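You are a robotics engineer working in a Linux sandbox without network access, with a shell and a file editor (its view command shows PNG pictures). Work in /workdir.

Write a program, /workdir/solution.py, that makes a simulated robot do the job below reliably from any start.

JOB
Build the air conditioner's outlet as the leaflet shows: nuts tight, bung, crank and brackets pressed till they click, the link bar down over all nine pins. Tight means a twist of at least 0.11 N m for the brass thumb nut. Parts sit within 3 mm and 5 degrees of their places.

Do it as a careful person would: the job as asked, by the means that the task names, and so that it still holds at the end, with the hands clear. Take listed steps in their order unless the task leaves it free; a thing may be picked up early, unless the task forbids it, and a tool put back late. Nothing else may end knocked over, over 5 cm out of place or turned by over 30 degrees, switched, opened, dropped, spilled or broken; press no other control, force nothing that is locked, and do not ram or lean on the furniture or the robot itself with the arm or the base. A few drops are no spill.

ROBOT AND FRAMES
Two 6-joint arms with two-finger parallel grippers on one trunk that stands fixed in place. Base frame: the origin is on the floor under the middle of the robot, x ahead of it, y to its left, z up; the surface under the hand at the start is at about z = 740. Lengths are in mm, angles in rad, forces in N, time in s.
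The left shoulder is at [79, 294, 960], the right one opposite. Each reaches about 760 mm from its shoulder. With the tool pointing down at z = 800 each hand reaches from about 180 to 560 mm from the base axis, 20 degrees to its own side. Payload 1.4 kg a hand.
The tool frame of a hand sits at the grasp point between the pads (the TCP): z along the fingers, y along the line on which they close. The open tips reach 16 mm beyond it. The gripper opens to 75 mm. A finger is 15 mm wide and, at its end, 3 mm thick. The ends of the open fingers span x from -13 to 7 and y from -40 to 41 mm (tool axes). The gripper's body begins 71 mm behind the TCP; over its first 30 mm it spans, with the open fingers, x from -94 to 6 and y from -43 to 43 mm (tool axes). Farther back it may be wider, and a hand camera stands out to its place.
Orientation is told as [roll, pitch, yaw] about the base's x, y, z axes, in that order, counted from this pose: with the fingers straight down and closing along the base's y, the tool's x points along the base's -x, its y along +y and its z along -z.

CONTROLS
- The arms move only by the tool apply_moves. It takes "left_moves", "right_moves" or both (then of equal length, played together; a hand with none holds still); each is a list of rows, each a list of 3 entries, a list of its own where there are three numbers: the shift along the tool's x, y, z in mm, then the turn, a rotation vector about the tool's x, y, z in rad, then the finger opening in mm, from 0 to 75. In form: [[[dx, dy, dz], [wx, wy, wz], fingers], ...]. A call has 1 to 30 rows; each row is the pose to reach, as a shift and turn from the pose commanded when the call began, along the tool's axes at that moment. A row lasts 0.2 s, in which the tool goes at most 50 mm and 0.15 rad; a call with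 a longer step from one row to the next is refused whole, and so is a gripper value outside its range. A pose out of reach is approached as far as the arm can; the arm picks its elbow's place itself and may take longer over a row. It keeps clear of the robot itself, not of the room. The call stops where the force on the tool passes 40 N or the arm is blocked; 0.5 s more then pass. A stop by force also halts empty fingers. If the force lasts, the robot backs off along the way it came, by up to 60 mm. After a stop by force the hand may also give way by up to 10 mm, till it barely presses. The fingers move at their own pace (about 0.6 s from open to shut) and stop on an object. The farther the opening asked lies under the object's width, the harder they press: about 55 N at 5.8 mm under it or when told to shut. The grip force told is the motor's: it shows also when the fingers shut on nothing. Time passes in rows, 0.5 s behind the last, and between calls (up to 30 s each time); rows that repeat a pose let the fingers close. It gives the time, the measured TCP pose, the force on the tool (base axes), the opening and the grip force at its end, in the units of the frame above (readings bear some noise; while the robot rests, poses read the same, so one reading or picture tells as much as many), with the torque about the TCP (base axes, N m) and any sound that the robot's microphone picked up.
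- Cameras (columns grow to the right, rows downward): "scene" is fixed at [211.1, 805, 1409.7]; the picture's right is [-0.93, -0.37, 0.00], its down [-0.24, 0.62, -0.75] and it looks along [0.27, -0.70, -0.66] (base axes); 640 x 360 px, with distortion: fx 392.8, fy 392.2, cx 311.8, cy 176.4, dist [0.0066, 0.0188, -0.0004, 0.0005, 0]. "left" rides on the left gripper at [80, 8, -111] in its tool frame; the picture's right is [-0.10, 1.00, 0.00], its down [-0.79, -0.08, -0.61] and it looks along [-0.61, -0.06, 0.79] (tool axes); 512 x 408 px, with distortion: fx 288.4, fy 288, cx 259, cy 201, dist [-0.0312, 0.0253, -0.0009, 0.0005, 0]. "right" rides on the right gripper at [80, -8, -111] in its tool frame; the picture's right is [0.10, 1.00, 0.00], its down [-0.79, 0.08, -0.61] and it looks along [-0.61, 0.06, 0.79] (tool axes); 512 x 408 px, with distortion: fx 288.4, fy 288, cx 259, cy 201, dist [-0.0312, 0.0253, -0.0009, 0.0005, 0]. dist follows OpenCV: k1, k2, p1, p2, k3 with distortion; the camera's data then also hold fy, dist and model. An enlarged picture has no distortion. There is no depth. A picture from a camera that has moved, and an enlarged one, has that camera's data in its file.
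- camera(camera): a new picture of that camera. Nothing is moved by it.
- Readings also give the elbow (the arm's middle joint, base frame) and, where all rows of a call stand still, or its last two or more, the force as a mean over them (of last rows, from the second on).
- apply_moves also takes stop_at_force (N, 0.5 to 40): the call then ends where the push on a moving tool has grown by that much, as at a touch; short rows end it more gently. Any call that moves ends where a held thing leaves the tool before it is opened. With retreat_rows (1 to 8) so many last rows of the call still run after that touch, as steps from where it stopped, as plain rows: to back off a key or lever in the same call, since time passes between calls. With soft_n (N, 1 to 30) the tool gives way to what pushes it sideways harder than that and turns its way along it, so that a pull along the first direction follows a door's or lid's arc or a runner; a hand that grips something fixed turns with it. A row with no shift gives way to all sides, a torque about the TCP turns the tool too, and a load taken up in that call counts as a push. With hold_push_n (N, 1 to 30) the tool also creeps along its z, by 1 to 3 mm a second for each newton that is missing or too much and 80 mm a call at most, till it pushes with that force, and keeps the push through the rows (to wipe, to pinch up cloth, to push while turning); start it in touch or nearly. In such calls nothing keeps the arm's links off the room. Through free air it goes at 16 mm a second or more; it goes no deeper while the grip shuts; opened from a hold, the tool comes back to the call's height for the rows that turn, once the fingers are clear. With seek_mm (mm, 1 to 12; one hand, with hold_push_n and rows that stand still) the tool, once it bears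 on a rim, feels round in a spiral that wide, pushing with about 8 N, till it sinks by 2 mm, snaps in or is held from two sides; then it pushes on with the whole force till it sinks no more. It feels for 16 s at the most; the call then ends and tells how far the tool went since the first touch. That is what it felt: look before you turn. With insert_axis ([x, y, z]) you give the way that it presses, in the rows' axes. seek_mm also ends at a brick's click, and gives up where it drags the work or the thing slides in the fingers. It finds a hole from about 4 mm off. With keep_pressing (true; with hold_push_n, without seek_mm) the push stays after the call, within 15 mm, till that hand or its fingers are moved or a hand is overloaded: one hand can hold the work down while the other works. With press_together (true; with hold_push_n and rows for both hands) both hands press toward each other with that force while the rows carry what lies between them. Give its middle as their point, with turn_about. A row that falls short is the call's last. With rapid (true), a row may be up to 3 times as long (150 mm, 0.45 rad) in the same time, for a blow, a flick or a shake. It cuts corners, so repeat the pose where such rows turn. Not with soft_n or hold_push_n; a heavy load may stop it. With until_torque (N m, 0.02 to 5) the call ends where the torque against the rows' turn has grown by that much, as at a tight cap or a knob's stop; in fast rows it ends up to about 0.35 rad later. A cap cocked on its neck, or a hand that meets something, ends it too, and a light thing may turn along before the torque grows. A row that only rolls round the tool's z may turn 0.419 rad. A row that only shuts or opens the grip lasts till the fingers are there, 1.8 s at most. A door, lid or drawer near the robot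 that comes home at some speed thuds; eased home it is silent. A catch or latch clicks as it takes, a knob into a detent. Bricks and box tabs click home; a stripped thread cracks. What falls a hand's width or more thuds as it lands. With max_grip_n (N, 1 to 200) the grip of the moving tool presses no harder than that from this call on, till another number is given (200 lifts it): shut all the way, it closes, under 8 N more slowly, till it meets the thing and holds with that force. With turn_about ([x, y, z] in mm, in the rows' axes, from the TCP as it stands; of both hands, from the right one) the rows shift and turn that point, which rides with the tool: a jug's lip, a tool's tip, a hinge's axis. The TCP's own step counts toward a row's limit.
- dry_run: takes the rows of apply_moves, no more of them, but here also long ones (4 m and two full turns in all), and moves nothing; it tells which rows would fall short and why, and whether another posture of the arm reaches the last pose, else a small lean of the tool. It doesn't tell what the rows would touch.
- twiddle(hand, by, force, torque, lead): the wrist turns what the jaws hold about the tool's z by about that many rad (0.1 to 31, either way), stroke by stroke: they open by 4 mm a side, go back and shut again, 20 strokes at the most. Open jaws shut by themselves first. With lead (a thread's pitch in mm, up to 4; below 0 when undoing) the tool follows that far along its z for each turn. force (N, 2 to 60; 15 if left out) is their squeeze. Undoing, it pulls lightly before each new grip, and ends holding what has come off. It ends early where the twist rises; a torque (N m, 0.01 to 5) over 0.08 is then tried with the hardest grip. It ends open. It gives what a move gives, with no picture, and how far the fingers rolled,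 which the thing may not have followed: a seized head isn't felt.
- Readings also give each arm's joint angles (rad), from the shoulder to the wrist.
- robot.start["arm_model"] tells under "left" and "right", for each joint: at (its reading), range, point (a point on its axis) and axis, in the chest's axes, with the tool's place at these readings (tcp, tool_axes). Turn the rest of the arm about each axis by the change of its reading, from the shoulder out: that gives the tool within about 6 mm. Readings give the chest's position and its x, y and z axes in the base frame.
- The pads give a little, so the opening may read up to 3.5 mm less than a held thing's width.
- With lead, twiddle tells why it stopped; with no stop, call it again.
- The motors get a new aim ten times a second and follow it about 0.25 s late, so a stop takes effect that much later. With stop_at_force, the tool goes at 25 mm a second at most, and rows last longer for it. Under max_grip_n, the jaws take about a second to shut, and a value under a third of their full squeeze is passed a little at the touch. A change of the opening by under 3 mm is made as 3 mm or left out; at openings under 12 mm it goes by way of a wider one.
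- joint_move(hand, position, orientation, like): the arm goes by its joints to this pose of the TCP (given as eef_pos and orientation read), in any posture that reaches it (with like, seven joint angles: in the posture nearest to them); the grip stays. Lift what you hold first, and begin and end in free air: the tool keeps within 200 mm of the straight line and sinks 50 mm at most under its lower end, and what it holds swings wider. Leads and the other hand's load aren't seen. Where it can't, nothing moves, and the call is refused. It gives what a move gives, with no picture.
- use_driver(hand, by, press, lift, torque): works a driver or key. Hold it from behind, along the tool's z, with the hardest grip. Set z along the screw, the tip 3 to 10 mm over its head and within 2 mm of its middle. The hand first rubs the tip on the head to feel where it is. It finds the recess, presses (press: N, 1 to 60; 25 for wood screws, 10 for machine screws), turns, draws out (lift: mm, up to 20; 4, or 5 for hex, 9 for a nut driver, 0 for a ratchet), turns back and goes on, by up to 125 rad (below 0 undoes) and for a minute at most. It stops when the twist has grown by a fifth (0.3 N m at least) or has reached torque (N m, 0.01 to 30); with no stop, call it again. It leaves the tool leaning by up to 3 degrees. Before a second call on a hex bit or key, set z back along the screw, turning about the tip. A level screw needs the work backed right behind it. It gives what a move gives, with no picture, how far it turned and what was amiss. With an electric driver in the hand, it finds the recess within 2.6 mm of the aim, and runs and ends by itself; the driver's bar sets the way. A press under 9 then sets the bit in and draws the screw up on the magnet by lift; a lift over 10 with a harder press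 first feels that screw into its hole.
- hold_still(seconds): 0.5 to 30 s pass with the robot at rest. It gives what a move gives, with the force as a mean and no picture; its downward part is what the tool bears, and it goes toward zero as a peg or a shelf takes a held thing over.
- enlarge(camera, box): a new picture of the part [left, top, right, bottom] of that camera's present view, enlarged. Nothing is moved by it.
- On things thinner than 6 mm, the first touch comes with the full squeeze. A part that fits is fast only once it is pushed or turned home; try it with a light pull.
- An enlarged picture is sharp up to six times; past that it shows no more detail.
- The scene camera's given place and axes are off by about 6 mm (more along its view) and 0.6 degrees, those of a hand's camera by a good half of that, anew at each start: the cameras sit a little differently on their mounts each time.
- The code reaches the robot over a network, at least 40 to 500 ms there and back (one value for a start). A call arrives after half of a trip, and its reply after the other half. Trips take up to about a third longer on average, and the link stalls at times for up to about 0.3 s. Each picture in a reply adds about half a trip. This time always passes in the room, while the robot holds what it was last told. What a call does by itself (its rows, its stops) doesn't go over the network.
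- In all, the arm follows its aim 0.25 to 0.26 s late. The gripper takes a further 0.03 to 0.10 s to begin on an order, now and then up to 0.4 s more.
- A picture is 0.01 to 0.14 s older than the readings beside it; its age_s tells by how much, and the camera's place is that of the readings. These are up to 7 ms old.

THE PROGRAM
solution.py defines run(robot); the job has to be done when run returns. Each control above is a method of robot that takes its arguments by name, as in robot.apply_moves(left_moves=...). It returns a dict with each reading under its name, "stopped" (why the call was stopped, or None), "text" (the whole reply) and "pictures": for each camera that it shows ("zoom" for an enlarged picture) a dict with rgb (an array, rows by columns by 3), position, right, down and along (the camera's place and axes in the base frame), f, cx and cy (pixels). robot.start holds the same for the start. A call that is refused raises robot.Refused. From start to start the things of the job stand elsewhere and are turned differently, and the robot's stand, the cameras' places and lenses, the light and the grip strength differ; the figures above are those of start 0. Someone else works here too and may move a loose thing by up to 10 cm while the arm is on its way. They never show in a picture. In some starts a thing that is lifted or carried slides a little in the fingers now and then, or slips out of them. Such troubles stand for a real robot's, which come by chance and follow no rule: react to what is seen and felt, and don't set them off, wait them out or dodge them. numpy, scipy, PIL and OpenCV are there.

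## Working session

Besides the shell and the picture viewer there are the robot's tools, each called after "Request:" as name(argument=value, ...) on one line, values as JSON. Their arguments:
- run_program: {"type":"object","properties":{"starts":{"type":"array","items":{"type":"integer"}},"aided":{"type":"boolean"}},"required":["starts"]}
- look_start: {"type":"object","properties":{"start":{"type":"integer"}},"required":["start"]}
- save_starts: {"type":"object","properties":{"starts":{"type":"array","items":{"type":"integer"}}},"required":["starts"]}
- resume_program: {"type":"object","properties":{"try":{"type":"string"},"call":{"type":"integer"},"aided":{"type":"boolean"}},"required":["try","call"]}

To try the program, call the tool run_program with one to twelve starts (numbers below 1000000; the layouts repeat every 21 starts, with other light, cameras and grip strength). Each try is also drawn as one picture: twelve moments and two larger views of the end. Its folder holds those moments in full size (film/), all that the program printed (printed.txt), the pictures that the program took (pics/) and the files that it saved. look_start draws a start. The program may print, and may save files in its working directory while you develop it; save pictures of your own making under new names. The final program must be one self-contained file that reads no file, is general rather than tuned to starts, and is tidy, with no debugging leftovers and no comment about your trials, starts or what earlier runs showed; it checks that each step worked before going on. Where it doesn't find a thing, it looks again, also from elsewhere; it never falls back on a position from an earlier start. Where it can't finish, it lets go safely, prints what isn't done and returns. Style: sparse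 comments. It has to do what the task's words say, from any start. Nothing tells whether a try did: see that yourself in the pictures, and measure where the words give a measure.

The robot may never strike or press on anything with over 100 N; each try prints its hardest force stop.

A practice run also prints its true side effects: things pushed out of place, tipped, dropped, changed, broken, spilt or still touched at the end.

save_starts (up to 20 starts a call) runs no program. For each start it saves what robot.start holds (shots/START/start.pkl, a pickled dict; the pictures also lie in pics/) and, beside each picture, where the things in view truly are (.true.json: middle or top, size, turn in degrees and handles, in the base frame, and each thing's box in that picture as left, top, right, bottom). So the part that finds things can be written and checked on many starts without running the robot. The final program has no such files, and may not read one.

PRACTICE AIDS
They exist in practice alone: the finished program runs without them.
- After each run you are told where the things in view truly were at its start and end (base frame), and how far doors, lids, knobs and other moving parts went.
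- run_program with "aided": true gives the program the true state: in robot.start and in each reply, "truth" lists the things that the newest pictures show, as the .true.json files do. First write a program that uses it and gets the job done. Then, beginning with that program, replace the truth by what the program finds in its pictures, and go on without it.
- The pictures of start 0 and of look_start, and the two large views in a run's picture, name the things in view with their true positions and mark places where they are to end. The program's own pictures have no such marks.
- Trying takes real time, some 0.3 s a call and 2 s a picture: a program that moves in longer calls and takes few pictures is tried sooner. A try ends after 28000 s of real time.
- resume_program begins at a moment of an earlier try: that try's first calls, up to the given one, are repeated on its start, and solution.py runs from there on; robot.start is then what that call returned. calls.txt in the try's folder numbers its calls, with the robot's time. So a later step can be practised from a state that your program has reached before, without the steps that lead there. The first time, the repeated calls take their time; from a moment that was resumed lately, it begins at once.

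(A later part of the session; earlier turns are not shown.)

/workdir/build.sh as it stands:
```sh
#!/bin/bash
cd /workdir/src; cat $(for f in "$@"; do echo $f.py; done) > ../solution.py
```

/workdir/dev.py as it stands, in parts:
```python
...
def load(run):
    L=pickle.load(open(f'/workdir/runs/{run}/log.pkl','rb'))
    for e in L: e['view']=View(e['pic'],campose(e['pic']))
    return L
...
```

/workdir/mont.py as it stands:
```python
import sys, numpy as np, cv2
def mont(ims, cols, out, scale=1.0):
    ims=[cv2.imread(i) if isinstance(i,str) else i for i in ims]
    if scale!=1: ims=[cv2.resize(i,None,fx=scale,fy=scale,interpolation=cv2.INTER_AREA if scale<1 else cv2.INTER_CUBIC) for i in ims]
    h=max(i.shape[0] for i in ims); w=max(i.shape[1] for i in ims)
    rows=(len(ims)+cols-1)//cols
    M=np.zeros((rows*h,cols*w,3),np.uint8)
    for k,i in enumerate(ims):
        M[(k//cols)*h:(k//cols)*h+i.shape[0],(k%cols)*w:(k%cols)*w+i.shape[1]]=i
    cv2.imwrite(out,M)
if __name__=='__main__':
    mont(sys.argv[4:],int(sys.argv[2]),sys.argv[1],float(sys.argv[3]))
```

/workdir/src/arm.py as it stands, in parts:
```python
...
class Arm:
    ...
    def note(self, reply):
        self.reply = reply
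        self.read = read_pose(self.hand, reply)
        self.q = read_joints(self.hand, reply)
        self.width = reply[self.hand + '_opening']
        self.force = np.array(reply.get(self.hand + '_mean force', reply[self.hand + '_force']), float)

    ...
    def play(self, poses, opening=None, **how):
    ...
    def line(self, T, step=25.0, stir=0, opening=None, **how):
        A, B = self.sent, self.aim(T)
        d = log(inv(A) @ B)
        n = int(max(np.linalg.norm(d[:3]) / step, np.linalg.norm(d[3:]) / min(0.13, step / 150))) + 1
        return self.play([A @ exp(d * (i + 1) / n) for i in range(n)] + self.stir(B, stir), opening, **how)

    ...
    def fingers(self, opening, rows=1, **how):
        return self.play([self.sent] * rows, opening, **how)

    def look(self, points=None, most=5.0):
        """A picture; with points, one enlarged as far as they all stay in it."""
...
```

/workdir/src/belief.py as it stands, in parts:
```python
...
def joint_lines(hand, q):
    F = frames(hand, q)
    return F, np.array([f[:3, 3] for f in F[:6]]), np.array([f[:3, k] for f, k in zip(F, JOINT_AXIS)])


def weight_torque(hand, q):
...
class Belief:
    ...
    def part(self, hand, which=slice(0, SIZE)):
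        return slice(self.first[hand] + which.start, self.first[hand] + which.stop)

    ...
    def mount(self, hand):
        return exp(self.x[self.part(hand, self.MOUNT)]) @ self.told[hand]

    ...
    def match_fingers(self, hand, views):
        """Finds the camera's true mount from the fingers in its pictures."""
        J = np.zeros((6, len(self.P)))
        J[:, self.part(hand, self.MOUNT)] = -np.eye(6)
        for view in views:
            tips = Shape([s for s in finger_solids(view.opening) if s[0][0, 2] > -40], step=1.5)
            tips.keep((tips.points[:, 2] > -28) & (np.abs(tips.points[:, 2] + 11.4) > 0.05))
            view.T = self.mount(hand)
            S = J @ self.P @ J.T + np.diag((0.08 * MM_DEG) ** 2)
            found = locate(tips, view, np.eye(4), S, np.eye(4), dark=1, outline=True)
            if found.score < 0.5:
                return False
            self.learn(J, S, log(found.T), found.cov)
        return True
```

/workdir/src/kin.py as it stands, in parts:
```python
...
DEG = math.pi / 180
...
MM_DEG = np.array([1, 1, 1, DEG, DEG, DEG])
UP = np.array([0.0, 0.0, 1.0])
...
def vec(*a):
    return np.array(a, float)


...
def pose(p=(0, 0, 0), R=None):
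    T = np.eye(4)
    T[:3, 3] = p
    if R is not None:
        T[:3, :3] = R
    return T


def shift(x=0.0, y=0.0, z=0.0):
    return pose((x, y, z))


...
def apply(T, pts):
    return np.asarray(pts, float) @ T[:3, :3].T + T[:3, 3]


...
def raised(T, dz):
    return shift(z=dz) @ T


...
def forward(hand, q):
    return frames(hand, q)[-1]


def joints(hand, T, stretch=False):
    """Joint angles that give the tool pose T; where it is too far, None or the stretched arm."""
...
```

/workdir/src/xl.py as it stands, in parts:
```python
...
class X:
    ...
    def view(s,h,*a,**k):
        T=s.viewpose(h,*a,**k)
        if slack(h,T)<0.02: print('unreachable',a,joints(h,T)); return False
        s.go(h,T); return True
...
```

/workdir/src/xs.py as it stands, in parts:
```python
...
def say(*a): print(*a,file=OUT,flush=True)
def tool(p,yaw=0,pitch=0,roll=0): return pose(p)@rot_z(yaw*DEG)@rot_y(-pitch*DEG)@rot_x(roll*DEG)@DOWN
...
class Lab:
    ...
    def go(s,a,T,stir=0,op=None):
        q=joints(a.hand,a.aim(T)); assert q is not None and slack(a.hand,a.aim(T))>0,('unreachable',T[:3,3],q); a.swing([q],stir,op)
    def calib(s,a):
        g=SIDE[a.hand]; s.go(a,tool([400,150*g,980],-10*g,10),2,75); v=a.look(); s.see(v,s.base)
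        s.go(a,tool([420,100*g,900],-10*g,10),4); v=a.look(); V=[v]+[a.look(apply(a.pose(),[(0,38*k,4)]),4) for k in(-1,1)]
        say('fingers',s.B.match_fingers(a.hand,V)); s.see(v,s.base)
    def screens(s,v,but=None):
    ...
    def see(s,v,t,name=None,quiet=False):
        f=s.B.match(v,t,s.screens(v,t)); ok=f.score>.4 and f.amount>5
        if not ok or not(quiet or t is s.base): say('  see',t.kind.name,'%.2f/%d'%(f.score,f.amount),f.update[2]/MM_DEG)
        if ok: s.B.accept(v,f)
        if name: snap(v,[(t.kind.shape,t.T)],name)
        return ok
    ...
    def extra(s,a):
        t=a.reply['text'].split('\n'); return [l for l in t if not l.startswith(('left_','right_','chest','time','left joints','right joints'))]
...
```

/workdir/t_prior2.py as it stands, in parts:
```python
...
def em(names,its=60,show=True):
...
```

View /workdir/v/a.png

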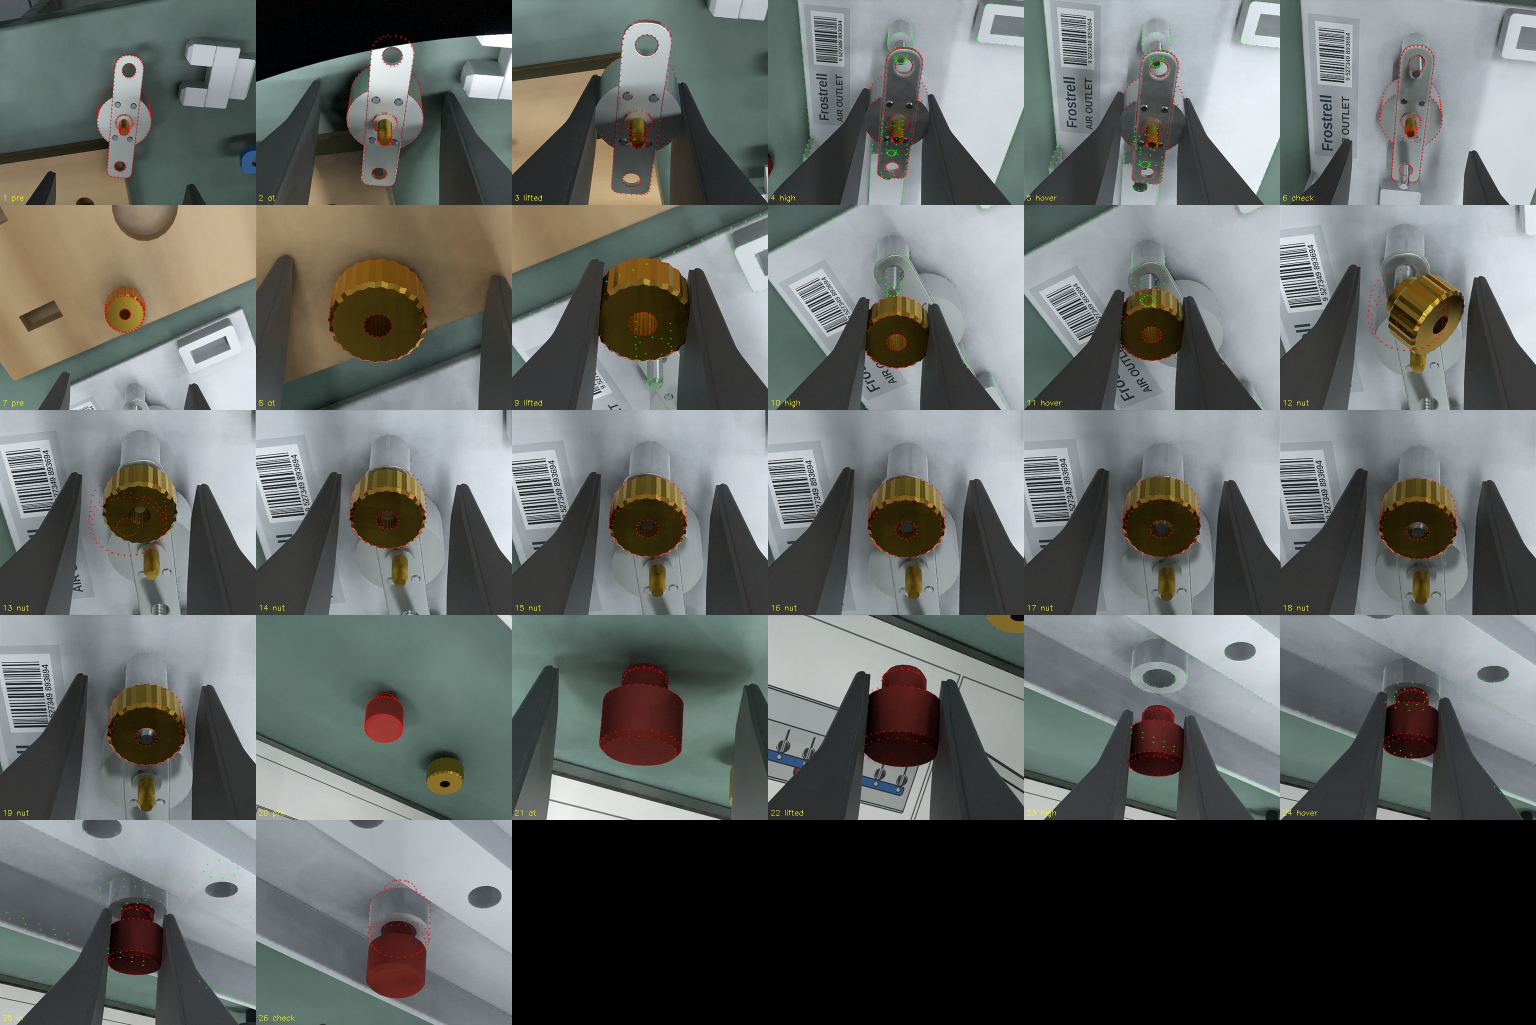

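```bash
cd /workdir && python - <<'E'
s=open('src/belief.py').read()
s=s.replace("            view.T = self.mount(hand)\n            S = J @","            view.T = self.mount(hand)\n            view.blocked[:] = False\n            S = J @")
open('src/belief.py','w').write(s)
s=open('src/xs.py').read()
s=s.replace("say('fingers',s.B.match_fingers(a.hand,V)); s.see(v,s.base)","say('fingers',s.B.match_fingers(a.hand,V),s.B.x[s.B.part(a.hand,s.B.MOUNT)]/MM_DEG); s.see(a.look(),s.base)")
open('src/xs.py','w').write(s)
E
cat > src/x10.py <<'E'
def jac(h,q,p):
    F,P,A=joint_lines(h,q); return np.vstack([np.cross(A,p-P).T/1000,A.T])
def run(robot):
    L=Lab(robot,(472,30,-88)); a=L.A['right']; L.calib(a); a.fingers(0); D=[]
    K=vec(80,80,80,25,10,10)
    def rec(name,Fc):
        r=a.reply; w=np.r_[a.force,r['right_ft_torque']]; qc=joints('right',a.sent,True); q=joints('right',a.read,True)
        tau=-jac('right',q,a.read[:3,3]).T@w; D.append((name,Fc,qc,q,w,tau,a.pose()))
        say(name,Fc,'F',a.force,'dq',(qc-q)/DEG,'tau',tau,'tip',apply(a.pose(),(1,0,16)),L.extra(a))
    for name,tip,ori in (('V',(380,-250,755),(0,0,0)),('P',(620,-250,740),(0,35,0)),('R',(400,-250,755),(0,0,40))):
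        T=tool(tip,*ori)@shift(-1,0,-16); L.go(a,raised(T,70)); a.line(raised(T,8),10,6); rec(name,0); a.line(raised(T,-2),2,3); rec(name,0)
        q0=joints('right',a.read); p=apply(a.read,(1,0,16)); J=jac('right',q0,p)
        for F in ((0,0,5),(0,0,10),(0,0,20),(0,0,30),(0,0,36),(0,0,20),(6,0,20),(-6,0,20),(0,6,20),(0,-6,20),(0,0,20),(0,0,5)):
            q1=q0-J[:3].T@vec(*F)/K; qa=joints('right',a.sent)
            a.play([forward('right',qa+(q1-qa)*i/4) for i in (1,2,3,4,4,4,4)]); rec(name,F)
        a.line(raised(T,3),4,8); rec(name,0)
        try:
            z=a.read[:3,:3].T@-UP
            a.note(robot.apply_moves(right_moves=[[[0,0,0],[0,0,0],0]]*20,hold_push_n=25,seek_mm=2,insert_axis=z.tolist())); a.sent=a.read; rec(name,'seek')
        except robot.Refused as e: say('refused',e)
        a.line(raised(T,70),10,0)
    pickle.dump(D,open('d.pkl','wb'))
E
./build.sh kin see parts belief arm xs x10
```

```text
(no output)
```

Request:
run_program(starts=[8,29])

```text
start 8: the program crashed; ended at 76 s after 35 calls; force stops 11, the hardest at 64 N; side effects: none; picture: runs/014_start8/film.png
truly, at the start (base frame, mm): air outlet base middle [472.0, 30.0, 759.0], turned -88.0 degrees; vane middle [272.0, 462.0, 774.0], turned -134.0 degrees; vane middle [217.0, 97.0, 774.0], turned 12.0 degrees; vane middle [582.0, 216.0, 774.0], turned -162.0 degrees; vane middle [342.0, 466.0, 774.0], turned -168.0 degrees; vane middle [604.0, 457.0, 774.0], turned -149.0 degrees; vane middle [535.0, 457.0, 774.0], turned -161.0 degrees; vane middle [215.0, 218.0, 774.0], turned -11.0 degrees; vane middle [610.0, 360.0, 774.0], turned 152.0 degrees; swing motor middle [234.0, -189.0, 755.0], turned 165.0 degrees; link bar middle [266.0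, 50.0, 763.0], turned -90.0 degrees; louvre middle [339.0, 50.0, 763.0], turned -90.0 degrees; drain bung middle [570.0, -57.0, 749.0], turned -141.0 degrees; brass thumb nut middle [587.0, -8.0, 747.0], turned -6.0 degrees; brass thumb nut middle [471.0, -210.0, 762.0], turned -104.0 degrees; louvre bracket middle [240.0, -349.0, 746.0], turned 114.0 degrees
truly, at the end (base frame, mm): air outlet base middle [472.0, 30.0, 759.0], turned -88.0 degrees; vane middle [272.0, 462.0, 774.0], turned -134.0 degrees; vane middle [217.0, 97.0, 774.0], turned 12.0 degrees; vane middle [582.0, 216.0, 774.0], turned -162.0 degrees; vane middle [342.0, 466.0, 774.0], turned -168.0 degrees; vane middle [604.0, 457.0, 774.0], turned -149.0 degrees; vane middle [535.0, 457.0, 774.0], turned -161.0 degrees; vane middle [215.0, 218.0, 774.0], turned -11.0 degrees; vane middle [610.0, 360.0, 774.0], turned 152.0 degrees; swing motor middle [234.0, -189.0, 755.0], turned 165.0 degrees; link bar middle [266.0, 50.0, 763.0], turned -90.0 degrees; louvre middle [339.0, 50.0, 763.0], turned -90.0 degrees; drain bung middle [570.0, -57.0, 749.0], turned -141.0 degrees; brass thumb nut middle [587.0, -8.0, 747.0], turned -6.0 degrees; brass thumb nut middle [471.0, -210.0, 762.0], turned -104.0 degrees; louvre bracket middle [240.0, -349.0, 746.0], turned 114.0 degrees
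Traceback (most recent call last):
  File "solution.py", line 944, in run
    a.play([forward('right',qa+(q1-qa)*i/4) for i in (1,2,3,4,4,4,4)]); rec(name,F)
    ~~~~~~^^^^^^^^^^^^^^^^^^^^^^^^^^^^^^^^^^^^^^^^^^^^^^^^^^^^^^^^^^^^
  File "solution.py", line 800, in play
    self.note(self.robot.apply_moves(**{self.hand + '_moves': rows}, **how))
              ~~~~~~~~~~~~~~~~~~~~~~^^^^^^^^^^^^^^^^^^^^^^^^^^^^^^^^^^^^^^^
Refused: row 1 steps farther than a row can; nothing moved

start 29: the program crashed; ended at 71 s after 35 calls; force stops 11, the hardest at 58 N; side effects: none; picture: runs/014_start29/film.png
truly, at the start (base frame, mm): air outlet base middle [472.0, 30.0, 759.0], turned -88.0 degrees; vane middle [272.0, 462.0, 774.0], turned -134.0 degrees; vane middle [217.0, 97.0, 774.0], turned 12.0 degrees; vane middle [582.0, 216.0, 774.0], turned -162.0 degrees; vane middle [342.0, 466.0, 774.0], turned -168.0 degrees; vane middle [604.0, 457.0, 774.0], turned -149.0 degrees; vane middle [535.0, 457.0, 774.0], turned -161.0 degrees; vane middle [215.0, 218.0, 774.0], turned -11.0 degrees; vane middle [610.0, 360.0, 774.0], turned 152.0 degrees; swing motor middle [234.0, -189.0, 755.0], turned 165.0 degrees; link bar middle [266.0, 50.0, 763.0], turned -90.0 degrees; louvre middle [339.0, 50.0, 763.0], turned -90.0 degrees; drain bung middle [570.0, -57.0, 749.0], turned -141.0 degrees; brass thumb nut middle [587.0, -8.0, 747.0], turned -6.0 degrees; brass thumb nut middle [471.0, -210.0, 762.0], turned -104.0 degrees; louvre bracket middle [240.0, -349.0, 746.0], turned 114.0 degrees
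truly, at the end (base frame, mm): air outlet base middle [472.0, 30.0, 759.0], turned -88.0 degrees; vane middle [272.0, 462.0, 774.0], turned -134.0 degrees; vane middle [582.0, 216.0, 774.0], turned -162.0 degrees; vane middle [342.0, 466.0, 774.0], turned -168.0 degrees; vane middle [535.0, 457.0, 774.0], turned -161.0 degrees; swing motor middle [234.0, -189.0, 755.0], turned 165.0 degrees; link bar middle [266.0, 50.0, 763.0], turned -90.0 degrees; louvre middle [339.0, 50.0, 763.0], turned -90.0 degrees; drain bung middle [570.0, -57.0, 749.0], turned -141.0 degrees; brass thumb nut middle [587.0, -8.0, 747.0], turned -6.0 degrees; brass thumb nut middle [471.0, -210.0, 762.0], turned -104.0 degrees; louvre bracket middle [240.0, -349.0, 746.0], turned 114.0 degrees; louvre bracket middle [222.0, -139.0, 746.0], turned 76.0 degrees; crank middle [493.0, -345.0, 746.0], turned -166.0 degrees; parts block middle [399.0, -247.0, 753.0], turned -90.0 degrees; regulator knob middle [258.0, 592.0, 757.0], turned -90.0 degrees
Traceback (most recent call last):
  File "solution.py", line 944, in run
    a.play([forward('right',qa+(q1-qa)*i/4) for i in (1,2,3,4,4,4,4)]); rec(name,F)
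    ~~~~~~^^^^^^^^^^^^^^^^^^^^^^^^^^^^^^^^^^^^^^^^^^^^^^^^^^^^^^^^^^^^
  File "solution.py", line 800, in play
    self.note(self.robot.apply_moves(**{self.hand + '_moves': rows}, **how))
              ~~~~~~~~~~~~~~~~~~~~~~^^^^^^^^^^^^^^^^^^^^^^^^^^^^^^^^^^^^^^^
Refused: row 1 steps farther than a row can; nothing moved
```

```bash
cd /workdir && cut -c1-250 runs/014_start8/out.txt | head -22;  cut -c1-250 runs/014_start29/out.txt | head -9
```

```text
fingers True [ 1.49  1.19 -4.53  0.18 -0.16 -0.16]
V 0 F [-0.1  0.   0.6] dq [ 0.12  0.12  0.07 -0.22  0.1   0.09] tau [-0.04  0.16  0.05 -0.05 -0.01  0.03] tip [ 380.02 -250.43  764.02] []
V 0 F [-0.8  0.3  5.2] dq [ 0.12  0.44  0.1  -0.55  0.1   0.09] tau [-0.14  1.39  0.45 -0.42  0.07 -0.01] tip [ 379.89 -250.41  755.94] []
V (0, 0, 5) F [ 3.54  0.53 17.03] dq [ 0.1   1.13  0.11 -0.03  0.21 -0.01] tau [ 0.02  5.73  3.95  0.13  0.06 -0.03] tip [ 378.7  -251.1   754.74] []
V (0, 0, 10) F [ 3.72  0.25 28.41] dq [ 0.08  1.42  0.69 -0.76  0.35  0.09] tau [ 0.1   9.26  5.69 -0.25  0.08  0.  ] tip [ 374.83 -251.84  750.99] []
V (0, 0, 20) F [ 1.9 -1.  15.3] dq [0. 0. 0. 0. 0. 0.] tau [ 0.4   5.01  3.05 -0.14 -0.18  0.07] tip [ 378.48 -251.84  754.84] ['stops so far: 1, the hardest at 44 N', 'stopped in row 3 (right hand): the force on the tool passed its limit at 44 N (th
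V (0, 0, 30) F [ 0.7 -0.5 17.5] dq [0. 0. 0. 0. 0. 0.] tau [ 0.17  5.45  2.92 -0.51  0.02  0.06] tip [ 377.95 -251.46  754.84] ['stops so far: 2, the hardest at 57 N', 'stopped in row 3 (right hand): the force on the tool passed its limit at 57 N (th
V (0, 0, 36) F [ 3.   0.5 12.4] dq [0. 0. 0. 0. 0. 0.] tau [-0.06  4.37  3.11  0.26  0.13  0.04] tip [ 375.16 -252.37  752.57] ['stops so far: 3, the hardest at 64 N', 'stopped in row 3 (right hand): the force on the tool passed its limit at 64 N (th
V (0, 0, 20) F [ 0.4  1.5 15.8] dq [0. 0. 0. 0. 0. 0.] tau [-0.47  4.96  2.69 -0.4   0.35 -0.05] tip [ 378.1  -251.71  754.72] ['stops so far: 4, the hardest at 64 N', 'stopped in row 4 (right hand): the force on the tool passed its limit at 47 N (th
V (6, 0, 20) F [ 1.8  0.6 19.7] dq [0. 0. 0. 0. 0. 0.] tau [-0.13  6.38  3.73 -0.28  0.11  0.01] tip [ 373.81 -251.94  751.48] ['stops so far: 5, the hardest at 64 N', 'stopped in row 3 (right hand): the force on the tool passed its limit at 58 N (th
V (-6, 0, 20) F [ 2.2  0.6 16.2] dq [0. 0. 0. 0. 0. 0.] tau [-0.12  5.36  3.36 -0.09  0.1   0.01] tip [ 377.16 -251.92  754.9 ] ['stops so far: 6, the hardest at 64 N', 'stopped in row 5 (right hand): the force on the tool passed its limit at 44 N (t
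V (0, 6, 20) F [ 1.1  0.4 18.2] dq [0. 0. 0. 0. 0. 0.] tau [-0.12  5.81  3.28 -0.36  0.17  0.03] tip [ 377.09 -252.83  754.98] ['stops so far: 7, the hardest at 64 N', 'stopped in row 4 (right hand): the force on the tool passed its limit at 46 N (th
V (0, -6, 20) F [ 1.  -0.5 16.3] dq [0. 0. 0. 0. 0. 0.] tau [ 0.25  5.19  2.91 -0.33 -0.07 -0.01] tip [ 376.02 -251.5   754.79] ['stops so far: 8, the hardest at 64 N', 'stopped in row 4 (right hand): the force on the tool passed its limit at 55 N (t
V (0, 0, 20) F [ 0.4  0.1 16.9] dq [0. 0. 0. 0. 0. 0.] tau [-0.    5.3   2.81 -0.46  0.07 -0.01] tip [ 375.8  -251.95  754.8 ] ['stops so far: 9, the hardest at 64 N', 'stopped in row 4 (right hand): the force on the tool passed its limit at 56 N (th
V (0, 0, 5) F [ 1.54 -0.38 27.65] dq [ 0.04  0.29  0.63 -1.41 -0.08  0.22] tau [ 0.15  8.73  4.8  -0.65 -0.    0.08] tip [ 373.61 -252.6   752.9 ] ['stops so far: 9, the hardest at 64 N']
V 0 F [-0.5 -0.9  9.8] dq [-0.   -0.5  -0.02 -0.39 -0.24  0.13] tau [ 0.24  2.91  1.29 -0.47 -0.08  0.07] tip [ 376.54 -251.33  755.67] ['stops so far: 9, the hardest at 64 N']
V seek F [ 0.81 -0.1  10.35] dq [0. 0. 0. 0. 0. 0.] tau [ 0.05  3.26  1.83 -0.28 -0.03  0.02] tip [ 377.07 -253.68  755.49] ['the right tool went since the first touch: [-0.2, 0.0, 0.1]', 'stops so far: 9, the hardest at 64 N']
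P 0 F [-2.9  0.3  0.9] dq [-0.29 -0.26 -0.08  1.23  0.18  0.83] tau [-0.33 -0.07 -0.7  -0.51  0.13 -0.04] tip [ 623.19 -246.94  747.42] ['stops so far: 9, the hardest at 64 N']
P 0 F [-7.4  0.3 10.8] dq [-0.29  0.32  0.1   0.36  0.14  0.82] tau [-0.57  4.28  0.83 -0.44  0.13 -0.05] tip [ 622.98 -247.05  742.18] ['stops so far: 9, the hardest at 64 N']
P (0, 0, 5) F [-13.42  -1.49  29.89] dq [-0.33  1.32  1.12  1.52 -0.47  0.5 ] tau [ 0.06 13.07  4.56  0.2  -0.14 -0.01] tip [ 620.38 -245.58  736.1 ] ['stops so far: 9, the hardest at 64 N']
P (0, 0, 10) F [-12.2  -0.1  17.5] dq [0. 0. 0. 0. 0. 0.] tau [-0.66  6.87  1.25 -0.72  0.1   0.02] tip [ 622.19 -247.03  740.4 ] ['stops so far: 10, the hardest at 64 N', 'stopped in row 4 (right hand): the force on the tool passed its limit at 49 N
P (0, 0, 20) F [-9.7 -0.7 11. ] dq [0. 0. 0. 0. 0. 0.] tau [-0.17  3.97  0.12 -0.86 -0.    0.02] tip [ 625.26 -247.33  741.67] ['stops so far: 11, the hardest at 64 N', 'stopped in row 3 (right hand): the force on the tool passed its limit at 53 N (t
fingers True [-0.33 -1.49 -0.48  0.64  0.12 -0.41]
V 0 F [ 1.2 -0.4  0.1] dq [-0.01  0.13  0.03  0.02 -0.17  0.05] tau [ 0.21  0.2   0.44  0.24 -0.11 -0.  ] tip [ 380.75 -250.45  763.68] []
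V 0 F [-1.8 -0.2  5.3] dq [-0.08  0.44  0.2  -0.64 -0.19  0.08] tau [-0.04  1.26  0.07 -0.64  0.    0.03] tip [ 380.19 -250.18  756.23] []
V (0, 0, 5) F [ 4.21  0.45 16.67] dq [ 0.15  1.1   0.19 -0.08  0.18  0.05] tau [ 0.09  5.73  4.14  0.28  0.07 -0.03] tip [ 379.3  -251.13  755.14] []
V (0, 0, 10) F [ 4.6  -0.58 28.84] dq [-0.04  1.36  1.1  -1.28  0.27  0.04] tau [ 0.41  9.52  6.05 -0.12 -0.04  0.04] tip [ 375.5  -250.92  752.43] []
V (0, 0, 20) F [ 1.1 -0.6 16.6] dq [0. 0. 0. 0. 0. 0.] tau [ 0.25  5.22  2.9  -0.41 -0.    0.04] tip [ 378.58 -252.92  755.15] ['stops so far: 1, the hardest at 44 N', 'stopped in row 4 (right hand): the force on the tool passed its limit at 44 N (th
V (0, 0, 30) F [ 1.   0.5 17.4] dq [0. 0. 0. 0. 0. 0.] tau [-0.12  5.53  3.11 -0.37  0.12 -0.01] tip [ 378.36 -250.37  755.32] ['stops so far: 2, the hardest at 46 N', 'stopped in row 3 (right hand): the force on the tool passed its limit at 46 N (th
V (0, 0, 36) F [ 0.4 -0.3 15.6] dq [0. 0. 0. 0. 0. 0.] tau [ 0.1   4.82  2.53 -0.49  0.02  0.04] tip [ 378.37 -250.46  755.44] ['stops so far: 3, the hardest at 56 N', 'stopped in row 3 (right hand): the force on the tool passed its limit at 56 N (th
V (0, 0, 20) F [ 1.3  0.5 17.7] dq [0. 0. 0. 0. 0. 0.] tau [-0.09  5.68  3.29 -0.29  0.11 -0.02] tip [ 378.28 -250.46  755.34] ['stops so far: 4, the hardest at 56 N', 'stopped in row 4 (right hand): the force on the tool passed its limit at 49 N (th
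```

```bash
cd /workdir && cat > src/x10.py <<'E'
def jac(h,q,p):
    F,P,A=joint_lines(h,q); return np.vstack([np.cross(A,p-P).T/1000,A.T])
def run(robot):
    L=Lab(robot,(472,30,-88)); a=L.A['right']; L.calib(a); a.fingers(0); D=[]
    K=vec(200,200,200,30,20,20)
    def rec(name,rows):
        r=a.reply; w=np.r_[a.force,r['right_ft_torque']]; qc=joints('right',a.sent,True); q=joints('right',a.read,True)
        tau=-jac('right',q,a.read[:3,3]).T@w; D.append((name,rows,qc,q,w,tau,a.pose(),r['stopped'],r['time']))
        say(name,rows,'F',a.force,'dq',(qc-q)/DEG,'tau',tau,'tip',apply(a.pose(),(1,0,16)),(r['stopped'] or '')[:20])
        return tau
    for name,tip,ori in (('V',(380,-250,755),(0,0,0)),('P',(620,-250,740),(0,40,0)),('R',(400,-250,755),(0,0,40))):
        T=tool(tip,*ori)@shift(-1,0,-16); L.go(a,raised(T,70)); a.line(raised(T,8),10,6); rec(name,-1); a.line(raised(T,-1),2,2); tau=rec(name,-1)
        for i,F in enumerate([5,8,11,14,17,20,23,26,28,30,30,30,30,30,20,10,10,20,25,25,25,10,5]):
            q0=joints('right',a.read); J=jac('right',q0,apply(a.read,(1,0,16))); qa=joints('right',a.sent)
            q1=qa+.7*(-J[:3].T@vec(0,0,F)-tau)/K; n=1 if i<17 else 2
            a.play([forward('right',qa+(q1-qa)*(k+1)/n) for k in range(n)]); tau=rec(name,n)
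        a.line(raised(T,70),10,0)
    pickle.dump(D,open('d.pkl','wb'))
E
./build.sh kin see parts belief arm xs x10
```

```text
(no output)
```

Request:
run_program(starts=[29])

```text
start 29: the program ran to its end; ended at 104 s after 91 calls; force stops 0; side effects: none; picture: runs/015_start29/film.png
truly, at the start (base frame, mm): air outlet base middle [472.0, 30.0, 759.0], turned -88.0 degrees; vane middle [272.0, 462.0, 774.0], turned -134.0 degrees; vane middle [217.0, 97.0, 774.0], turned 12.0 degrees; vane middle [582.0, 216.0, 774.0], turned -162.0 degrees; vane middle [342.0, 466.0, 774.0], turned -168.0 degrees; vane middle [604.0, 457.0, 774.0], turned -149.0 degrees; vane middle [535.0, 457.0, 774.0], turned -161.0 degrees; vane middle [215.0, 218.0, 774.0], turned -11.0 degrees; vane middle [610.0, 360.0, 774.0], turned 152.0 degrees; swing motor middle [234.0, -189.0, 755.0], turned 165.0 degrees; link bar middle [266.0, 50.0, 763.0], turned -90.0 degrees; louvre middle [339.0, 50.0, 763.0], turned -90.0 degrees; drain bung middle [570.0, -57.0, 749.0], turned -141.0 degrees; brass thumb nut middle [587.0, -8.0, 747.0], turned -6.0 degrees; brass thumb nut middle [471.0, -210.0, 762.0], turned -104.0 degrees; louvre bracket middle [240.0, -349.0, 746.0], turned 114.0 degrees
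truly, at the end (base frame, mm): air outlet base middle [472.0, 30.0, 759.0], turned -88.0 degrees; vane middle [272.0, 462.0, 774.0], turned -134.0 degrees; vane middle [582.0, 216.0, 774.0], turned -162.0 degrees; vane middle [342.0, 466.0, 774.0], turned -168.0 degrees; vane middle [604.0, 457.0, 774.0], turned -149.0 degrees; vane middle [535.0, 457.0, 774.0], turned -161.0 degrees; vane middle [610.0, 360.0, 774.0], turned 152.0 degrees; swing motor middle [234.0, -189.0, 755.0], turned 165.0 degrees; link bar middle [266.0, 50.0, 763.0], turned -90.0 degrees; louvre middle [339.0, 50.0, 763.0], turned -90.0 degrees; drain bung middle [570.0, -57.0, 749.0], turned -141.0 degrees; brass thumb nut middle [587.0, -8.0, 747.0], turned -6.0 degrees; brass thumb nut middle [471.0, -210.0, 762.0], turned -104.0 degrees; louvre bracket middle [240.0, -349.0, 746.0], turned 114.0 degrees; louvre bracket middle [222.0, -139.0, 746.0], turned 76.0 degrees; crank middle [493.0, -345.0, 746.0], turned -166.0 degrees
```

```bash
cd /workdir && cut -c1-170 runs/015_start29/out.txt | sed -n '2,20p;27,45p;52,68p'
```

```text
V -1 F [0.2 1.  0.2] dq [ 0.09  0.08  0.08 -0.14 -0.25  0.01] tau [-0.3   0.09  0.13  0.04  0.12 -0.05] tip [ 380.41 -251.24  763.69] 
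V -1 F [-2.1 -1.   4.4] dq [-0.04  0.23  0.28 -0.65 -0.22  0.  ] tau [ 0.19  0.94 -0.2  -0.67 -0.08  0.07] tip [ 380.06 -250.45  756.37] 
V 1 F [4.1 0.7 6.3] dq [ 0.02  0.44  0.27  0.09 -0.05 -0.15] tau [ 0.    2.63  2.58  0.7   0.05 -0.05] tip [ 379.46 -251.24  756.27] 
V 1 F [-3.  -1.2  4. ] dq [-0.03  0.07  0.52 -1.61 -0.01  0.01] tau [ 0.23  0.62 -0.67 -0.91 -0.12  0.06] tip [ 380.43 -250.77  756.19] 
V 1 F [ 2.9  0.5 15. ] dq [ 0.    0.65  0.66 -0.63  0.24 -0.14] tau [ 0.02  4.99  3.35  0.02  0.14 -0.05] tip [ 379.74 -251.67  755.28] 
V 1 F [-1.6 -0.7 13. ] dq [-0.09  0.53  0.42 -1.41  0.13  0.  ] tau [ 0.09  3.58  1.25 -0.93 -0.04  0.09] tip [ 379.64 -251.19  755.49] 
V 1 F [ 2.8  0.9 15.1] dq [ 0.09  0.97  0.44 -0.76  0.5  -0.19] tau [-0.14  5.01  3.36  0.02  0.22 -0.04] tip [ 379.55 -252.02  755.25] 
V 1 F [ 2.3 -0.3 20.1] dq [-0.02  1.09  0.37 -1.73  0.18 -0.12] tau [ 0.22  6.39  3.84 -0.33  0.04  0.02] tip [ 379.47 -251.57  754.78] 
V 1 F [ 1.   0.2 20.3] dq [-0.06  1.11  0.44 -2.6   0.39 -0.13] tau [-0.    6.28  3.43 -0.58  0.09 -0.01] tip [ 379.44 -251.57  754.79] 
V 1 F [-0.3  0.3 26.9] dq [-0.09  1.11  0.85 -3.44  0.46 -0.06] tau [-0.08  8.15  3.99 -1.06  0.19 -0.02] tip [ 379.3  -251.59  754.15] 
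V 1 F [ 0.6 -1.1 26.5] dq [-0.03  1.07  0.93 -3.68  0.44  0.02] tau [ 0.36  8.13  4.17 -0.91 -0.06  0.08] tip [ 378.55 -251.78  753.87] 
V 1 F [ 1.4  0.4 28.4] dq [-0.04  1.37  0.5  -3.72  0.84 -0.04] tau [-0.08  8.8   4.77 -0.81  0.18  0.02] tip [ 377.05 -252.59  752.96] 
V 1 F [ 1.4  0.7 27.7] dq [-0.06  1.58  0.23 -4.04  0.71 -0.08] tau [-0.16  8.39  4.5  -0.96  0.28  0.  ] tip [ 377.31 -252.61  753.16] 
V 1 F [ 0.1 -0.1 31.1] dq [-0.16  1.42  0.7  -4.83  0.51 -0.11] tau [ 0.03  9.38  4.63 -1.24  0.09  0.04] tip [ 377.56 -251.63  753.3 ] 
V 1 F [ 0.7 -0.1 27.8] dq [ 0.02  1.35  0.69 -4.82  0.79  0.04] tau [ 0.09  8.5   4.39 -0.97  0.1   0.  ] tip [ 377.85 -252.35  753.39] 
V 1 F [-0.7 -0.2 30.1] dq [-0.04  1.13  1.02 -5.41  0.92 -0.02] tau [-0.02  8.99  4.19 -1.36  0.09  0.08] tip [ 378.   -252.09  752.71] 
V 1 F [ 1.5  0.7 25.6] dq [-0.12  1.08  0.47 -4.27  0.88 -0.11] tau [-0.14  7.93  4.37 -0.74  0.22 -0.02] tip [ 379.62 -251.72  754.4 ] 
V 1 F [-5.   0.5  8.6] dq [-0.08  0.33  0.03 -3.94  0.61 -0.16] tau [-0.41  1.66 -0.7  -1.53  0.19 -0.01] tip [ 380.85 -251.28  756.07] 
V 1 F [-2.9 -0.1 12.8] dq [-0.16  0.57  0.37 -2.37  0.38 -0.06] tau [-0.17  3.42  0.86 -1.09  0.15  0.07] tip [ 379.95 -250.52  755.58] 
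P -1 F [0.8 0.2 0. ] dq [-0.07  0.18 -0.37  0.33  0.08  0.  ] tau [-0.08  0.13  0.26  0.14  0.07 -0.04] tip [ 619.45 -249.14  748.31] 
P -1 F [-9.  -1.9  9.8] dq [-0.1   0.59 -0.12 -0.43  0.16  0.05] tau [ 0.48  3.37 -0.16 -0.65 -0.13  0.08] tip [ 619.65 -248.63  742.83] 
P 1 F [-3.2  0.4  8.3] dq [-0.04  0.58  0.07  1.42  0.34 -0.03] tau [-0.28  3.69  1.47  0.32 -0.02 -0.09] tip [ 619.24 -250.23  743.05] 
P 1 F [-0.2  1.  10.7] dq [-0.13  0.7   0.16  2.67  0.07  0.02] tau [-0.54  5.54  3.31  1.22  0.14 -0.1 ] tip [ 618.86 -249.49  742.56] 
P 1 F [-4.2  0.   9. ] dq [0.07 0.74 0.43 2.68 0.02 0.13] tau [-0.29  3.91  1.36  0.24  0.07  0.03] tip [ 618.49 -249.21  742.35] 
P 1 F [-4.2 -0.3 18.8] dq [ 0.07  1.3   0.87  5.16 -0.26  0.04] tau [-0.1   9.04  4.46  1.44 -0.05  0.01] tip [ 617.16 -248.8   739.96] 
P 1 F [-2.6 -0.2 18. ] dq [-0.06  1.47  0.44  7.04 -0.37  0.04] tau [-0.11  8.96  4.82  1.73 -0.    0.01] tip [ 615.84 -247.7   739.1 ] 
P 1 F [-4.2 -1.7 23.6] dq [-0.08  1.7   0.73  8.32 -0.69 -0.12] tau [ 0.67 11.53  5.93  2.06 -0.32  0.05] tip [ 614.46 -247.73  737.2 ] 
P 1 F [-2.8 -0.2 24.9] dq [-0.04  1.77  0.97  9.42 -0.27 -0.2 ] tau [-0.02 12.46  6.84  2.48 -0.12 -0.05] tip [ 612.32 -249.51  735.1 ] 
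P 1 F [-0.5  0.  25.7] dq [-0.15  1.96  1.01 11.11 -0.52 -0.29] tau [-0.05 13.37  7.96  3.1  -0.15  0.  ] tip [ 611.11 -249.06  733.22] 
P 1 F [-0.3  0.5 25.4] dq [-0.14  1.84  1.22 11.98 -0.54 -0.36] tau [-0.27 13.29  7.95  3.13 -0.06 -0.08] tip [ 609.22 -249.16  729.16] 
P 1 F [-1.6 -0.5 31.3] dq [-0.1   2.31  1.21 13.58 -0.74 -0.33] tau [ 0.21 16.07  9.27  3.6  -0.25 -0.05] tip [ 608.45 -248.94  727.68] 
P 1 F [-3.8  0.9 32.7] dq [ 0.08  2.13  1.7  13.52 -0.37 -0.17] tau [-0.68 16.36  8.93  3.3   0.05 -0.1 ] tip [ 608.46 -250.41  727.15] 
P 1 F [-3.7 -2.4 31.4] dq [-0.07  2.13  1.73 14.38 -0.95 -0.22] tau [ 1.07 15.7   8.5   3.17 -0.51  0.07] tip [ 607.86 -248.13  727.36] 
P 1 F [ 3.5  1.6 28.6] dq [-0.09  2.27  1.5  16.09 -0.43 -0.41] tau [-0.76 15.83 10.45  4.43  0.12 -0.06] tip [ 608.04 -250.46  727.28] 
P 1 F [-3.6 -1.2 30.9] dq [-0.02  2.21  1.62 15.06 -0.91 -0.29] tau [ 0.47 15.59  8.53  3.28 -0.33 -0.02] tip [ 607.9  -249.33  727.21] 
P 1 F [-1.2 -0.3 23.7] dq [-0.03  1.66  1.47 13.77 -0.55 -0.31] tau [ 0.12 12.33  7.2   2.85 -0.22 -0.01] tip [ 609.84 -250.15  731.75] 
P 1 F [3.6 0.3 9.6] dq [ 0.01  0.75  1.38 11.23 -0.22 -0.36] tau [ 0.06  5.98  4.59  2.14 -0.09 -0.05] tip [ 614.57 -250.15  739.07] 
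P 1 F [7.8 0.6 8. ] dq [-0.01  0.72  1.09 10.35 -0.27 -0.35] tau [ 0.01  5.91  5.55  2.74 -0.01  0.01] tip [ 615.32 -250.27  740.07] 
R -1 F [-1.8  0.6  1.3] dq [-0.08  0.38 -0.27  0.29 -0.38 -0.23] tau [-0.27  0.02 -0.57 -0.49  0.1  -0.08] tip [ 400.19 -250.44  763.52] 
R -1 F [ 0.7 -0.8  3.6] dq [-0.06  0.57 -0.17 -0.14  0.13 -0.29] tau [ 0.28  1.19  0.66 -0.14  0.2  -0.11] tip [ 400.38 -249.24  757.21] 
R 1 F [ 0.  -0.4  4.9] dq [ 0.06  0.4  -0.01 -0.54  1.02 -0.47] tau [ 0.09  1.49  0.56 -0.34  0.39 -0.1 ] tip [ 400.61 -249.66  756.96] 
R 1 F [-1.  -0.5  7.4] dq [ 0.1   0.36  0.27 -1.08  2.06 -0.5 ] tau [ 0.16  2.09  0.51 -0.68  0.64 -0.2 ] tip [ 400.39 -249.83  756.5 ] 
R 1 F [ 2.6 -2.2 10.7] dq [ 0.08  0.5   0.43 -1.11  2.93 -0.88] tau [ 0.82  3.76  2.23 -0.23  0.87 -0.26] tip [ 400.37 -250.36  755.46] 
R 1 F [ 3.5 -3.   8. ] dq [-0.04  0.56  0.31 -2.02  4.24 -1.24] tau [ 1.11  3.18  2.36  0.21  0.69 -0.11] tip [ 400.9  -250.67  755.28] 
R 1 F [ 0.1  0.1 14.3] dq [-0.18  0.73  0.47 -4.09  6.4  -1.91] tau [-0.06  4.43  1.68 -0.93  1.54 -0.34] tip [ 401.07 -251.57  754.48] 
R 1 F [ 1.2 -1.3 19.7] dq [-0.02  0.84  0.53 -4.63  7.73 -2.54] tau [ 0.44  6.26  2.69 -1.12  1.88 -0.48] tip [ 400.71 -251.91  753.41] 
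R 1 F [-0.6  0.5 20.8] dq [ 0.04  0.82  0.57 -5.4   9.11 -2.89] tau [-0.21  6.25  2.08 -1.55  2.16 -0.55] tip [ 400.73 -252.37  753.05] 
R 1 F [ 1.  -2.2 25.1] dq [-0.03  1.09  0.62 -5.7  10.41 -3.35] tau [ 0.74  7.98  3.34 -1.42  2.59 -0.53] tip [ 400.31 -251.58  752.44] 
R 1 F [ 2.2 -1.3 25. ] dq [-0.05  1.17  0.63 -6.57 11.3  -3.8 ] tau [ 0.5   8.06  3.63 -1.3   2.47 -0.66] tip [ 400.63 -252.47  752.54] 
R 1 F [ 0.3 -1.6 28.6] dq [-0.04  1.1   0.75 -7.84 12.96 -4.19] tau [ 0.5   8.95  3.47 -1.79  2.94 -0.61] tip [ 400.76 -252.83  751.8 ] 
R 1 F [ 1.1  0.  28.7] dq [-0.19  1.32  0.43 -8.03 13.51 -4.77] tau [ 0.11  8.93  3.54 -1.82  3.09 -0.86] tip [ 400.88 -252.75  751.74] 
R 1 F [ 0.2  1.  28.5] dq [-0.17  1.22  0.56 -8.7  13.81 -4.71] tau [-0.3   8.75  3.19 -1.94  3.17 -0.8 ] tip [ 400.97 -253.05  751.69] 
R 1 F [-0.9  0.5 29.4] dq [ 0.05  1.17  0.71 -9.22 14.06 -4.75] tau [-0.19  8.74  2.82 -2.3   3.14 -0.84] tip [ 400.96 -253.8   751.68] 
R 1 F [ 1.4 -0.2 30. ] dq [-0.03  1.24  0.78 -9.05 14.24 -4.8 ] tau [ 0.13  9.43  3.82 -1.84  3.16 -0.83] tip [ 400.85 -253.24  751.59] 
R 1 F [-2.9  1.3 21.2] dq [-0.03  0.87  0.3  -8.43 12.45 -4.15] tau [-0.47  5.85  1.17 -2.11  2.55 -0.67] tip [ 401.6  -253.09  753.05] 
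```

```bash
cd /workdir && cat t_prior.py t_prior3.py; python - <<'E'
from dev import *
D=pickle.load(open('runs/015_start29/d.pkl','rb'))
dq=np.array([d[2]-d[3] for d in D]); tau=np.array([d[5] for d in D])
for i in range(6):
    k=np.polyfit(dq[:,i],tau[:,i],1); print(i,k,(tau[:,i]-np.polyval(k,dq[:,i])).std(), 'inv',1/np.polyfit(tau[:,i],dq[:,i],1)[0])
for n in 'VPR':
    d=[x for x in D if x[0]==n]; print(n,weight_torque('right',d[1][3]))
E
```

```text
from t_belief import *
from scipy.optimize import least_squares
D=[]
if not os.path.exists('obs.pkl'):
  for run in [f'008_start{i}' for i in range(10)]+[f'006_start{i}' for i in (0,1,3,8)]:
    L,told=prep(run); B=Belief(told)
    for h in SIDE:
        V=[e['view'] for e in L if e['hand']==h and e['name'] in('g75','gz75','gz20')] or [e['view'] for e in L if e['hand']==h and e['view'].opening>5][:4]
        ok=B.match_fingers(h,V)
    tr=[t for t in L[0]['truth'] if t['name']=='air outlet base'][0]; base=Thing(BASE); T0=pose(tr['centre'][:2]+[740])@rot_z(tr['yaw']*DEG); B.put(base,T0,(.3,.3,.2,.05,.05,.3))
    obs=[]
    for i,e in enumerate(L):
        v=e['view']
        if e['pic'].get('dist') is None or e['name'] in('g45','g20','g0'): continue
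        block_view(B,v); B.move_to(v.hand,v.q); f=B.match(v,base)
        if f.amount>70 and f.score>.8:
            B.accept(v,f); g=fit(BASE.shape,[v],base.T,(20,20,20,8,8,8),inv(base.T)@v.T@inv(B.mount(v.hand)),(3,2,2))
            obs.append((v.hand,v.q,v.read,T0@inv(g.T)@v.T@inv(B.mount(v.hand)),g.cov))
    D.append((run,obs)); print(run,ok,len(obs))
  pickle.dump(D,open('obs.pkl','wb'))
D=pickle.load(open('obs.pkl','rb'))
# joint-space residuals
for run,obs in D[:3]:
    for h,q,R,T,c in obs: print(run,h[0],q,(joints(h,T)-joints(h,R))/DEG,weight_torque(h,q)[1:])
from t_prior2 import *
em(['off','grav','rootT','rootR','links'],show=False)
em(['off','grav','rootT','rootR','toolT'],show=False)
M,mu=em(['off','grav','rootT','rootR','toolT','links'])
M=np.array(M)+mu
X=np.column_stack([M[:,3:6],np.ones(len(M))])
for j,n in ((12,'x'),(13,'y'),(14,'z')):
    c,*_=np.linalg.lstsq(X,M[:,j],rcond=None); print(n,c,'res',(M[:,j]-X@c).std())
for s,m in list(zip(SETS,M))[-10:]: print(s[0],s[1][0],m[:6],m[12:18])
0 [22.74  0.03] 0.399072808543978 inv 4311.901083686578
1 [413.95  -0.49] 0.9249466565508232 inv 435.1492681603484
2 [291.72   0.48] 1.4382387094244253 inv 407.403478330658
3 [13.8  -0.02] 0.3163243770155282 inv 14.258361207706825
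4 [12.77  0.  ] 0.1315491459106851 inv 12.976596115436466
5 [10.01  0.01] 0.05816422214342009 inv 10.484879466753268
V [ 0.    8.73  4.07 -0.08  0.02  0.  ]
P [ 0.   11.82  5.43  1.13 -0.03 -0.01]
R [ 0.    9.55  3.67 -0.33  0.41 -0.08]
```

```bash
cd /workdir && cat t_prior2.py
```

```text
from dev import *
D=pickle.load(open('obs.pkl','rb'))
def feats(h,q):
    F,pts,ax=joint_lines(h,q); p=F[6][:3,3]; R=F[6][:3,:3]
    J=np.vstack([np.cross(ax,p-pts).T,ax.T])*DEG; Z=np.zeros((3,3))
    rootrot=np.vstack([np.cross(np.eye(3),p-root(h)).T,np.eye(3)])*DEG
    links=np.vstack([np.array([F[0][:3,0],F[1][:3,2],F[2][:3,2],F[2][:3,0],F[3][:3,2],F[0][:3,1]]).T,np.zeros((3,6))])
    out=dict(off=J,grav=J*weight_torque(h,q),sin=J*np.sin(q),cos=J*np.cos(q),rootT=np.vstack([np.eye(3),Z]),rootR=rootrot,toolT=np.vstack([R,Z]),toolR=np.vstack([Z,R*DEG]),links=links,
      sin2=J*np.sin(2*q),cos2=J*np.cos(2*q))
    W=np.block([[R.T,Z],[Z,R.T]])
    return {k:W@v for k,v in out.items()},W@J
SETS=[]
for run,obs in D:
    for h in SIDE:
        O=[o for o in obs if o[0]==h]
        SETS.append((run,h,[feats(h,o[1]) for o in O],[log(inv(o[2])@o[3]) for o in O],[o[4] for o in O]))
def em(names,its=60,show=True):
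    Phi=[np.vstack([np.hstack([f[0][n] for n in names]) for f in s[2]]) for s in SETS]; Y=[np.concatenate(s[3]) for s in SETS]
    m=Phi[0].shape[1]; mu=np.zeros(m); var=np.ones(m)*2.; loc=vec(.06,.06,.08,.12,.12,.12)
    from scipy.linalg import block_diag
    N=[block_diag(*[c+f[1]@np.diag(loc**2)@f[1].T for f,c in zip(s[2],s[4])]) for s in SETS]; Ni=[np.linalg.inv(n) for n in N]
    A=[p.T@n@p for p,n in zip(Phi,Ni)]; b=[p.T@n@y for p,n,y in zip(Phi,Ni,Y)]
    for it in range(its*5):
        C=[np.linalg.inv(a+np.diag(1/var)) for a in A]
        Hm=sum(a-a@c@a for a,c in zip(A,C))+np.eye(m)/25; gm=sum(bb-a@c@bb for a,c,bb in zip(A,C,b)); mu=np.linalg.solve(Hm,gm)
        M=[c@(bb-a@mu) for a,c,bb in zip(A,C,b)]
        var=np.mean([x*x+np.diag(c) for x,c in zip(M,C)],0)
    ll=0; chi=0
    for p,n,y in zip(Phi,N,Y):
        S=p@np.diag(var)@p.T+n; r=y-p@mu; x=r@np.linalg.solve(S,r); chi+=x; ll-=.5*(x+np.linalg.slogdet(S)[1])
    print(names,'ll %.0f chi %.2f'%(ll,chi/sum(map(len,Y))))
    if show:
        i=0
        for n in names:
            k=SETS[0][2][0][0][n].shape[1]; print('   ',n,'mean',mu[i:i+k],'sd',np.sqrt(var[i:i+k])); i+=k
    return M,mu
if __name__=='__main__':
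  em(['off','grav'],show=False); em(['off','grav','sin','cos'],show=False); em(['off','grav','rootT','rootR'],show=False); em(['off','grav','toolT','toolR'],show=False); em(['off','grav','links'],show=False)
  em(['off','grav','rootT','rootR','toolT','toolR','links'])
  em(['off','grav','rootT','rootR','toolT','toolR','links','sin','cos'])
```

```bash
cd /workdir && python - <<'E' 2>&1 | cut -c1-200
import re
s=open('t_prior2.py').read().split("if __name__")[0]
s=s.replace("sin2=J*np.sin(2*q),","b02=J*np.tanh(weight_torque(h,q)/.02),b1=J*np.tanh(weight_torque(h,q)/.1),b3=J*np.tanh(weight_torque(h,q)/.3),sin2=J*np.sin(2*q),")
exec(s)
em(['off','grav','rootT','rootR'],20,False)
for b in ('b02','b1','b3'): em(['off','grav','rootT','rootR',b],20,b=='b1')
E
```

```text
['off', 'grav', 'rootT', 'rootR'] ll 3420 chi 1.22
['off', 'grav', 'rootT', 'rootR', 'b02'] ll 3425 chi 1.21
['off', 'grav', 'rootT', 'rootR', 'b1'] ll 3426 chi 1.21
    off mean [-0.03  0.41  0.15  1.12 -0.08 -0.23] sd [0.29 0.12 0.13 1.8  1.14 2.19]
    grav mean [ 0.    0.02 -0.02  0.29  1.24 -2.35] sd [1.41 0.   0.02 0.05 0.27 0.61]
    rootT mean [5.6  0.31 3.18] sd [8.08 2.76 1.41]
    rootR mean [-0.04 -0.87 -0.03] sd [0.1  0.11 0.29]
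    b1 mean [ 0.    0.41  0.15  0.08 -0.02  0.35] sd [1.41 0.12 0.13 0.02 0.06 0.06]
['off', 'grav', 'rootT', 'rootR', 'b3'] ll 3425 chi 1.22
```

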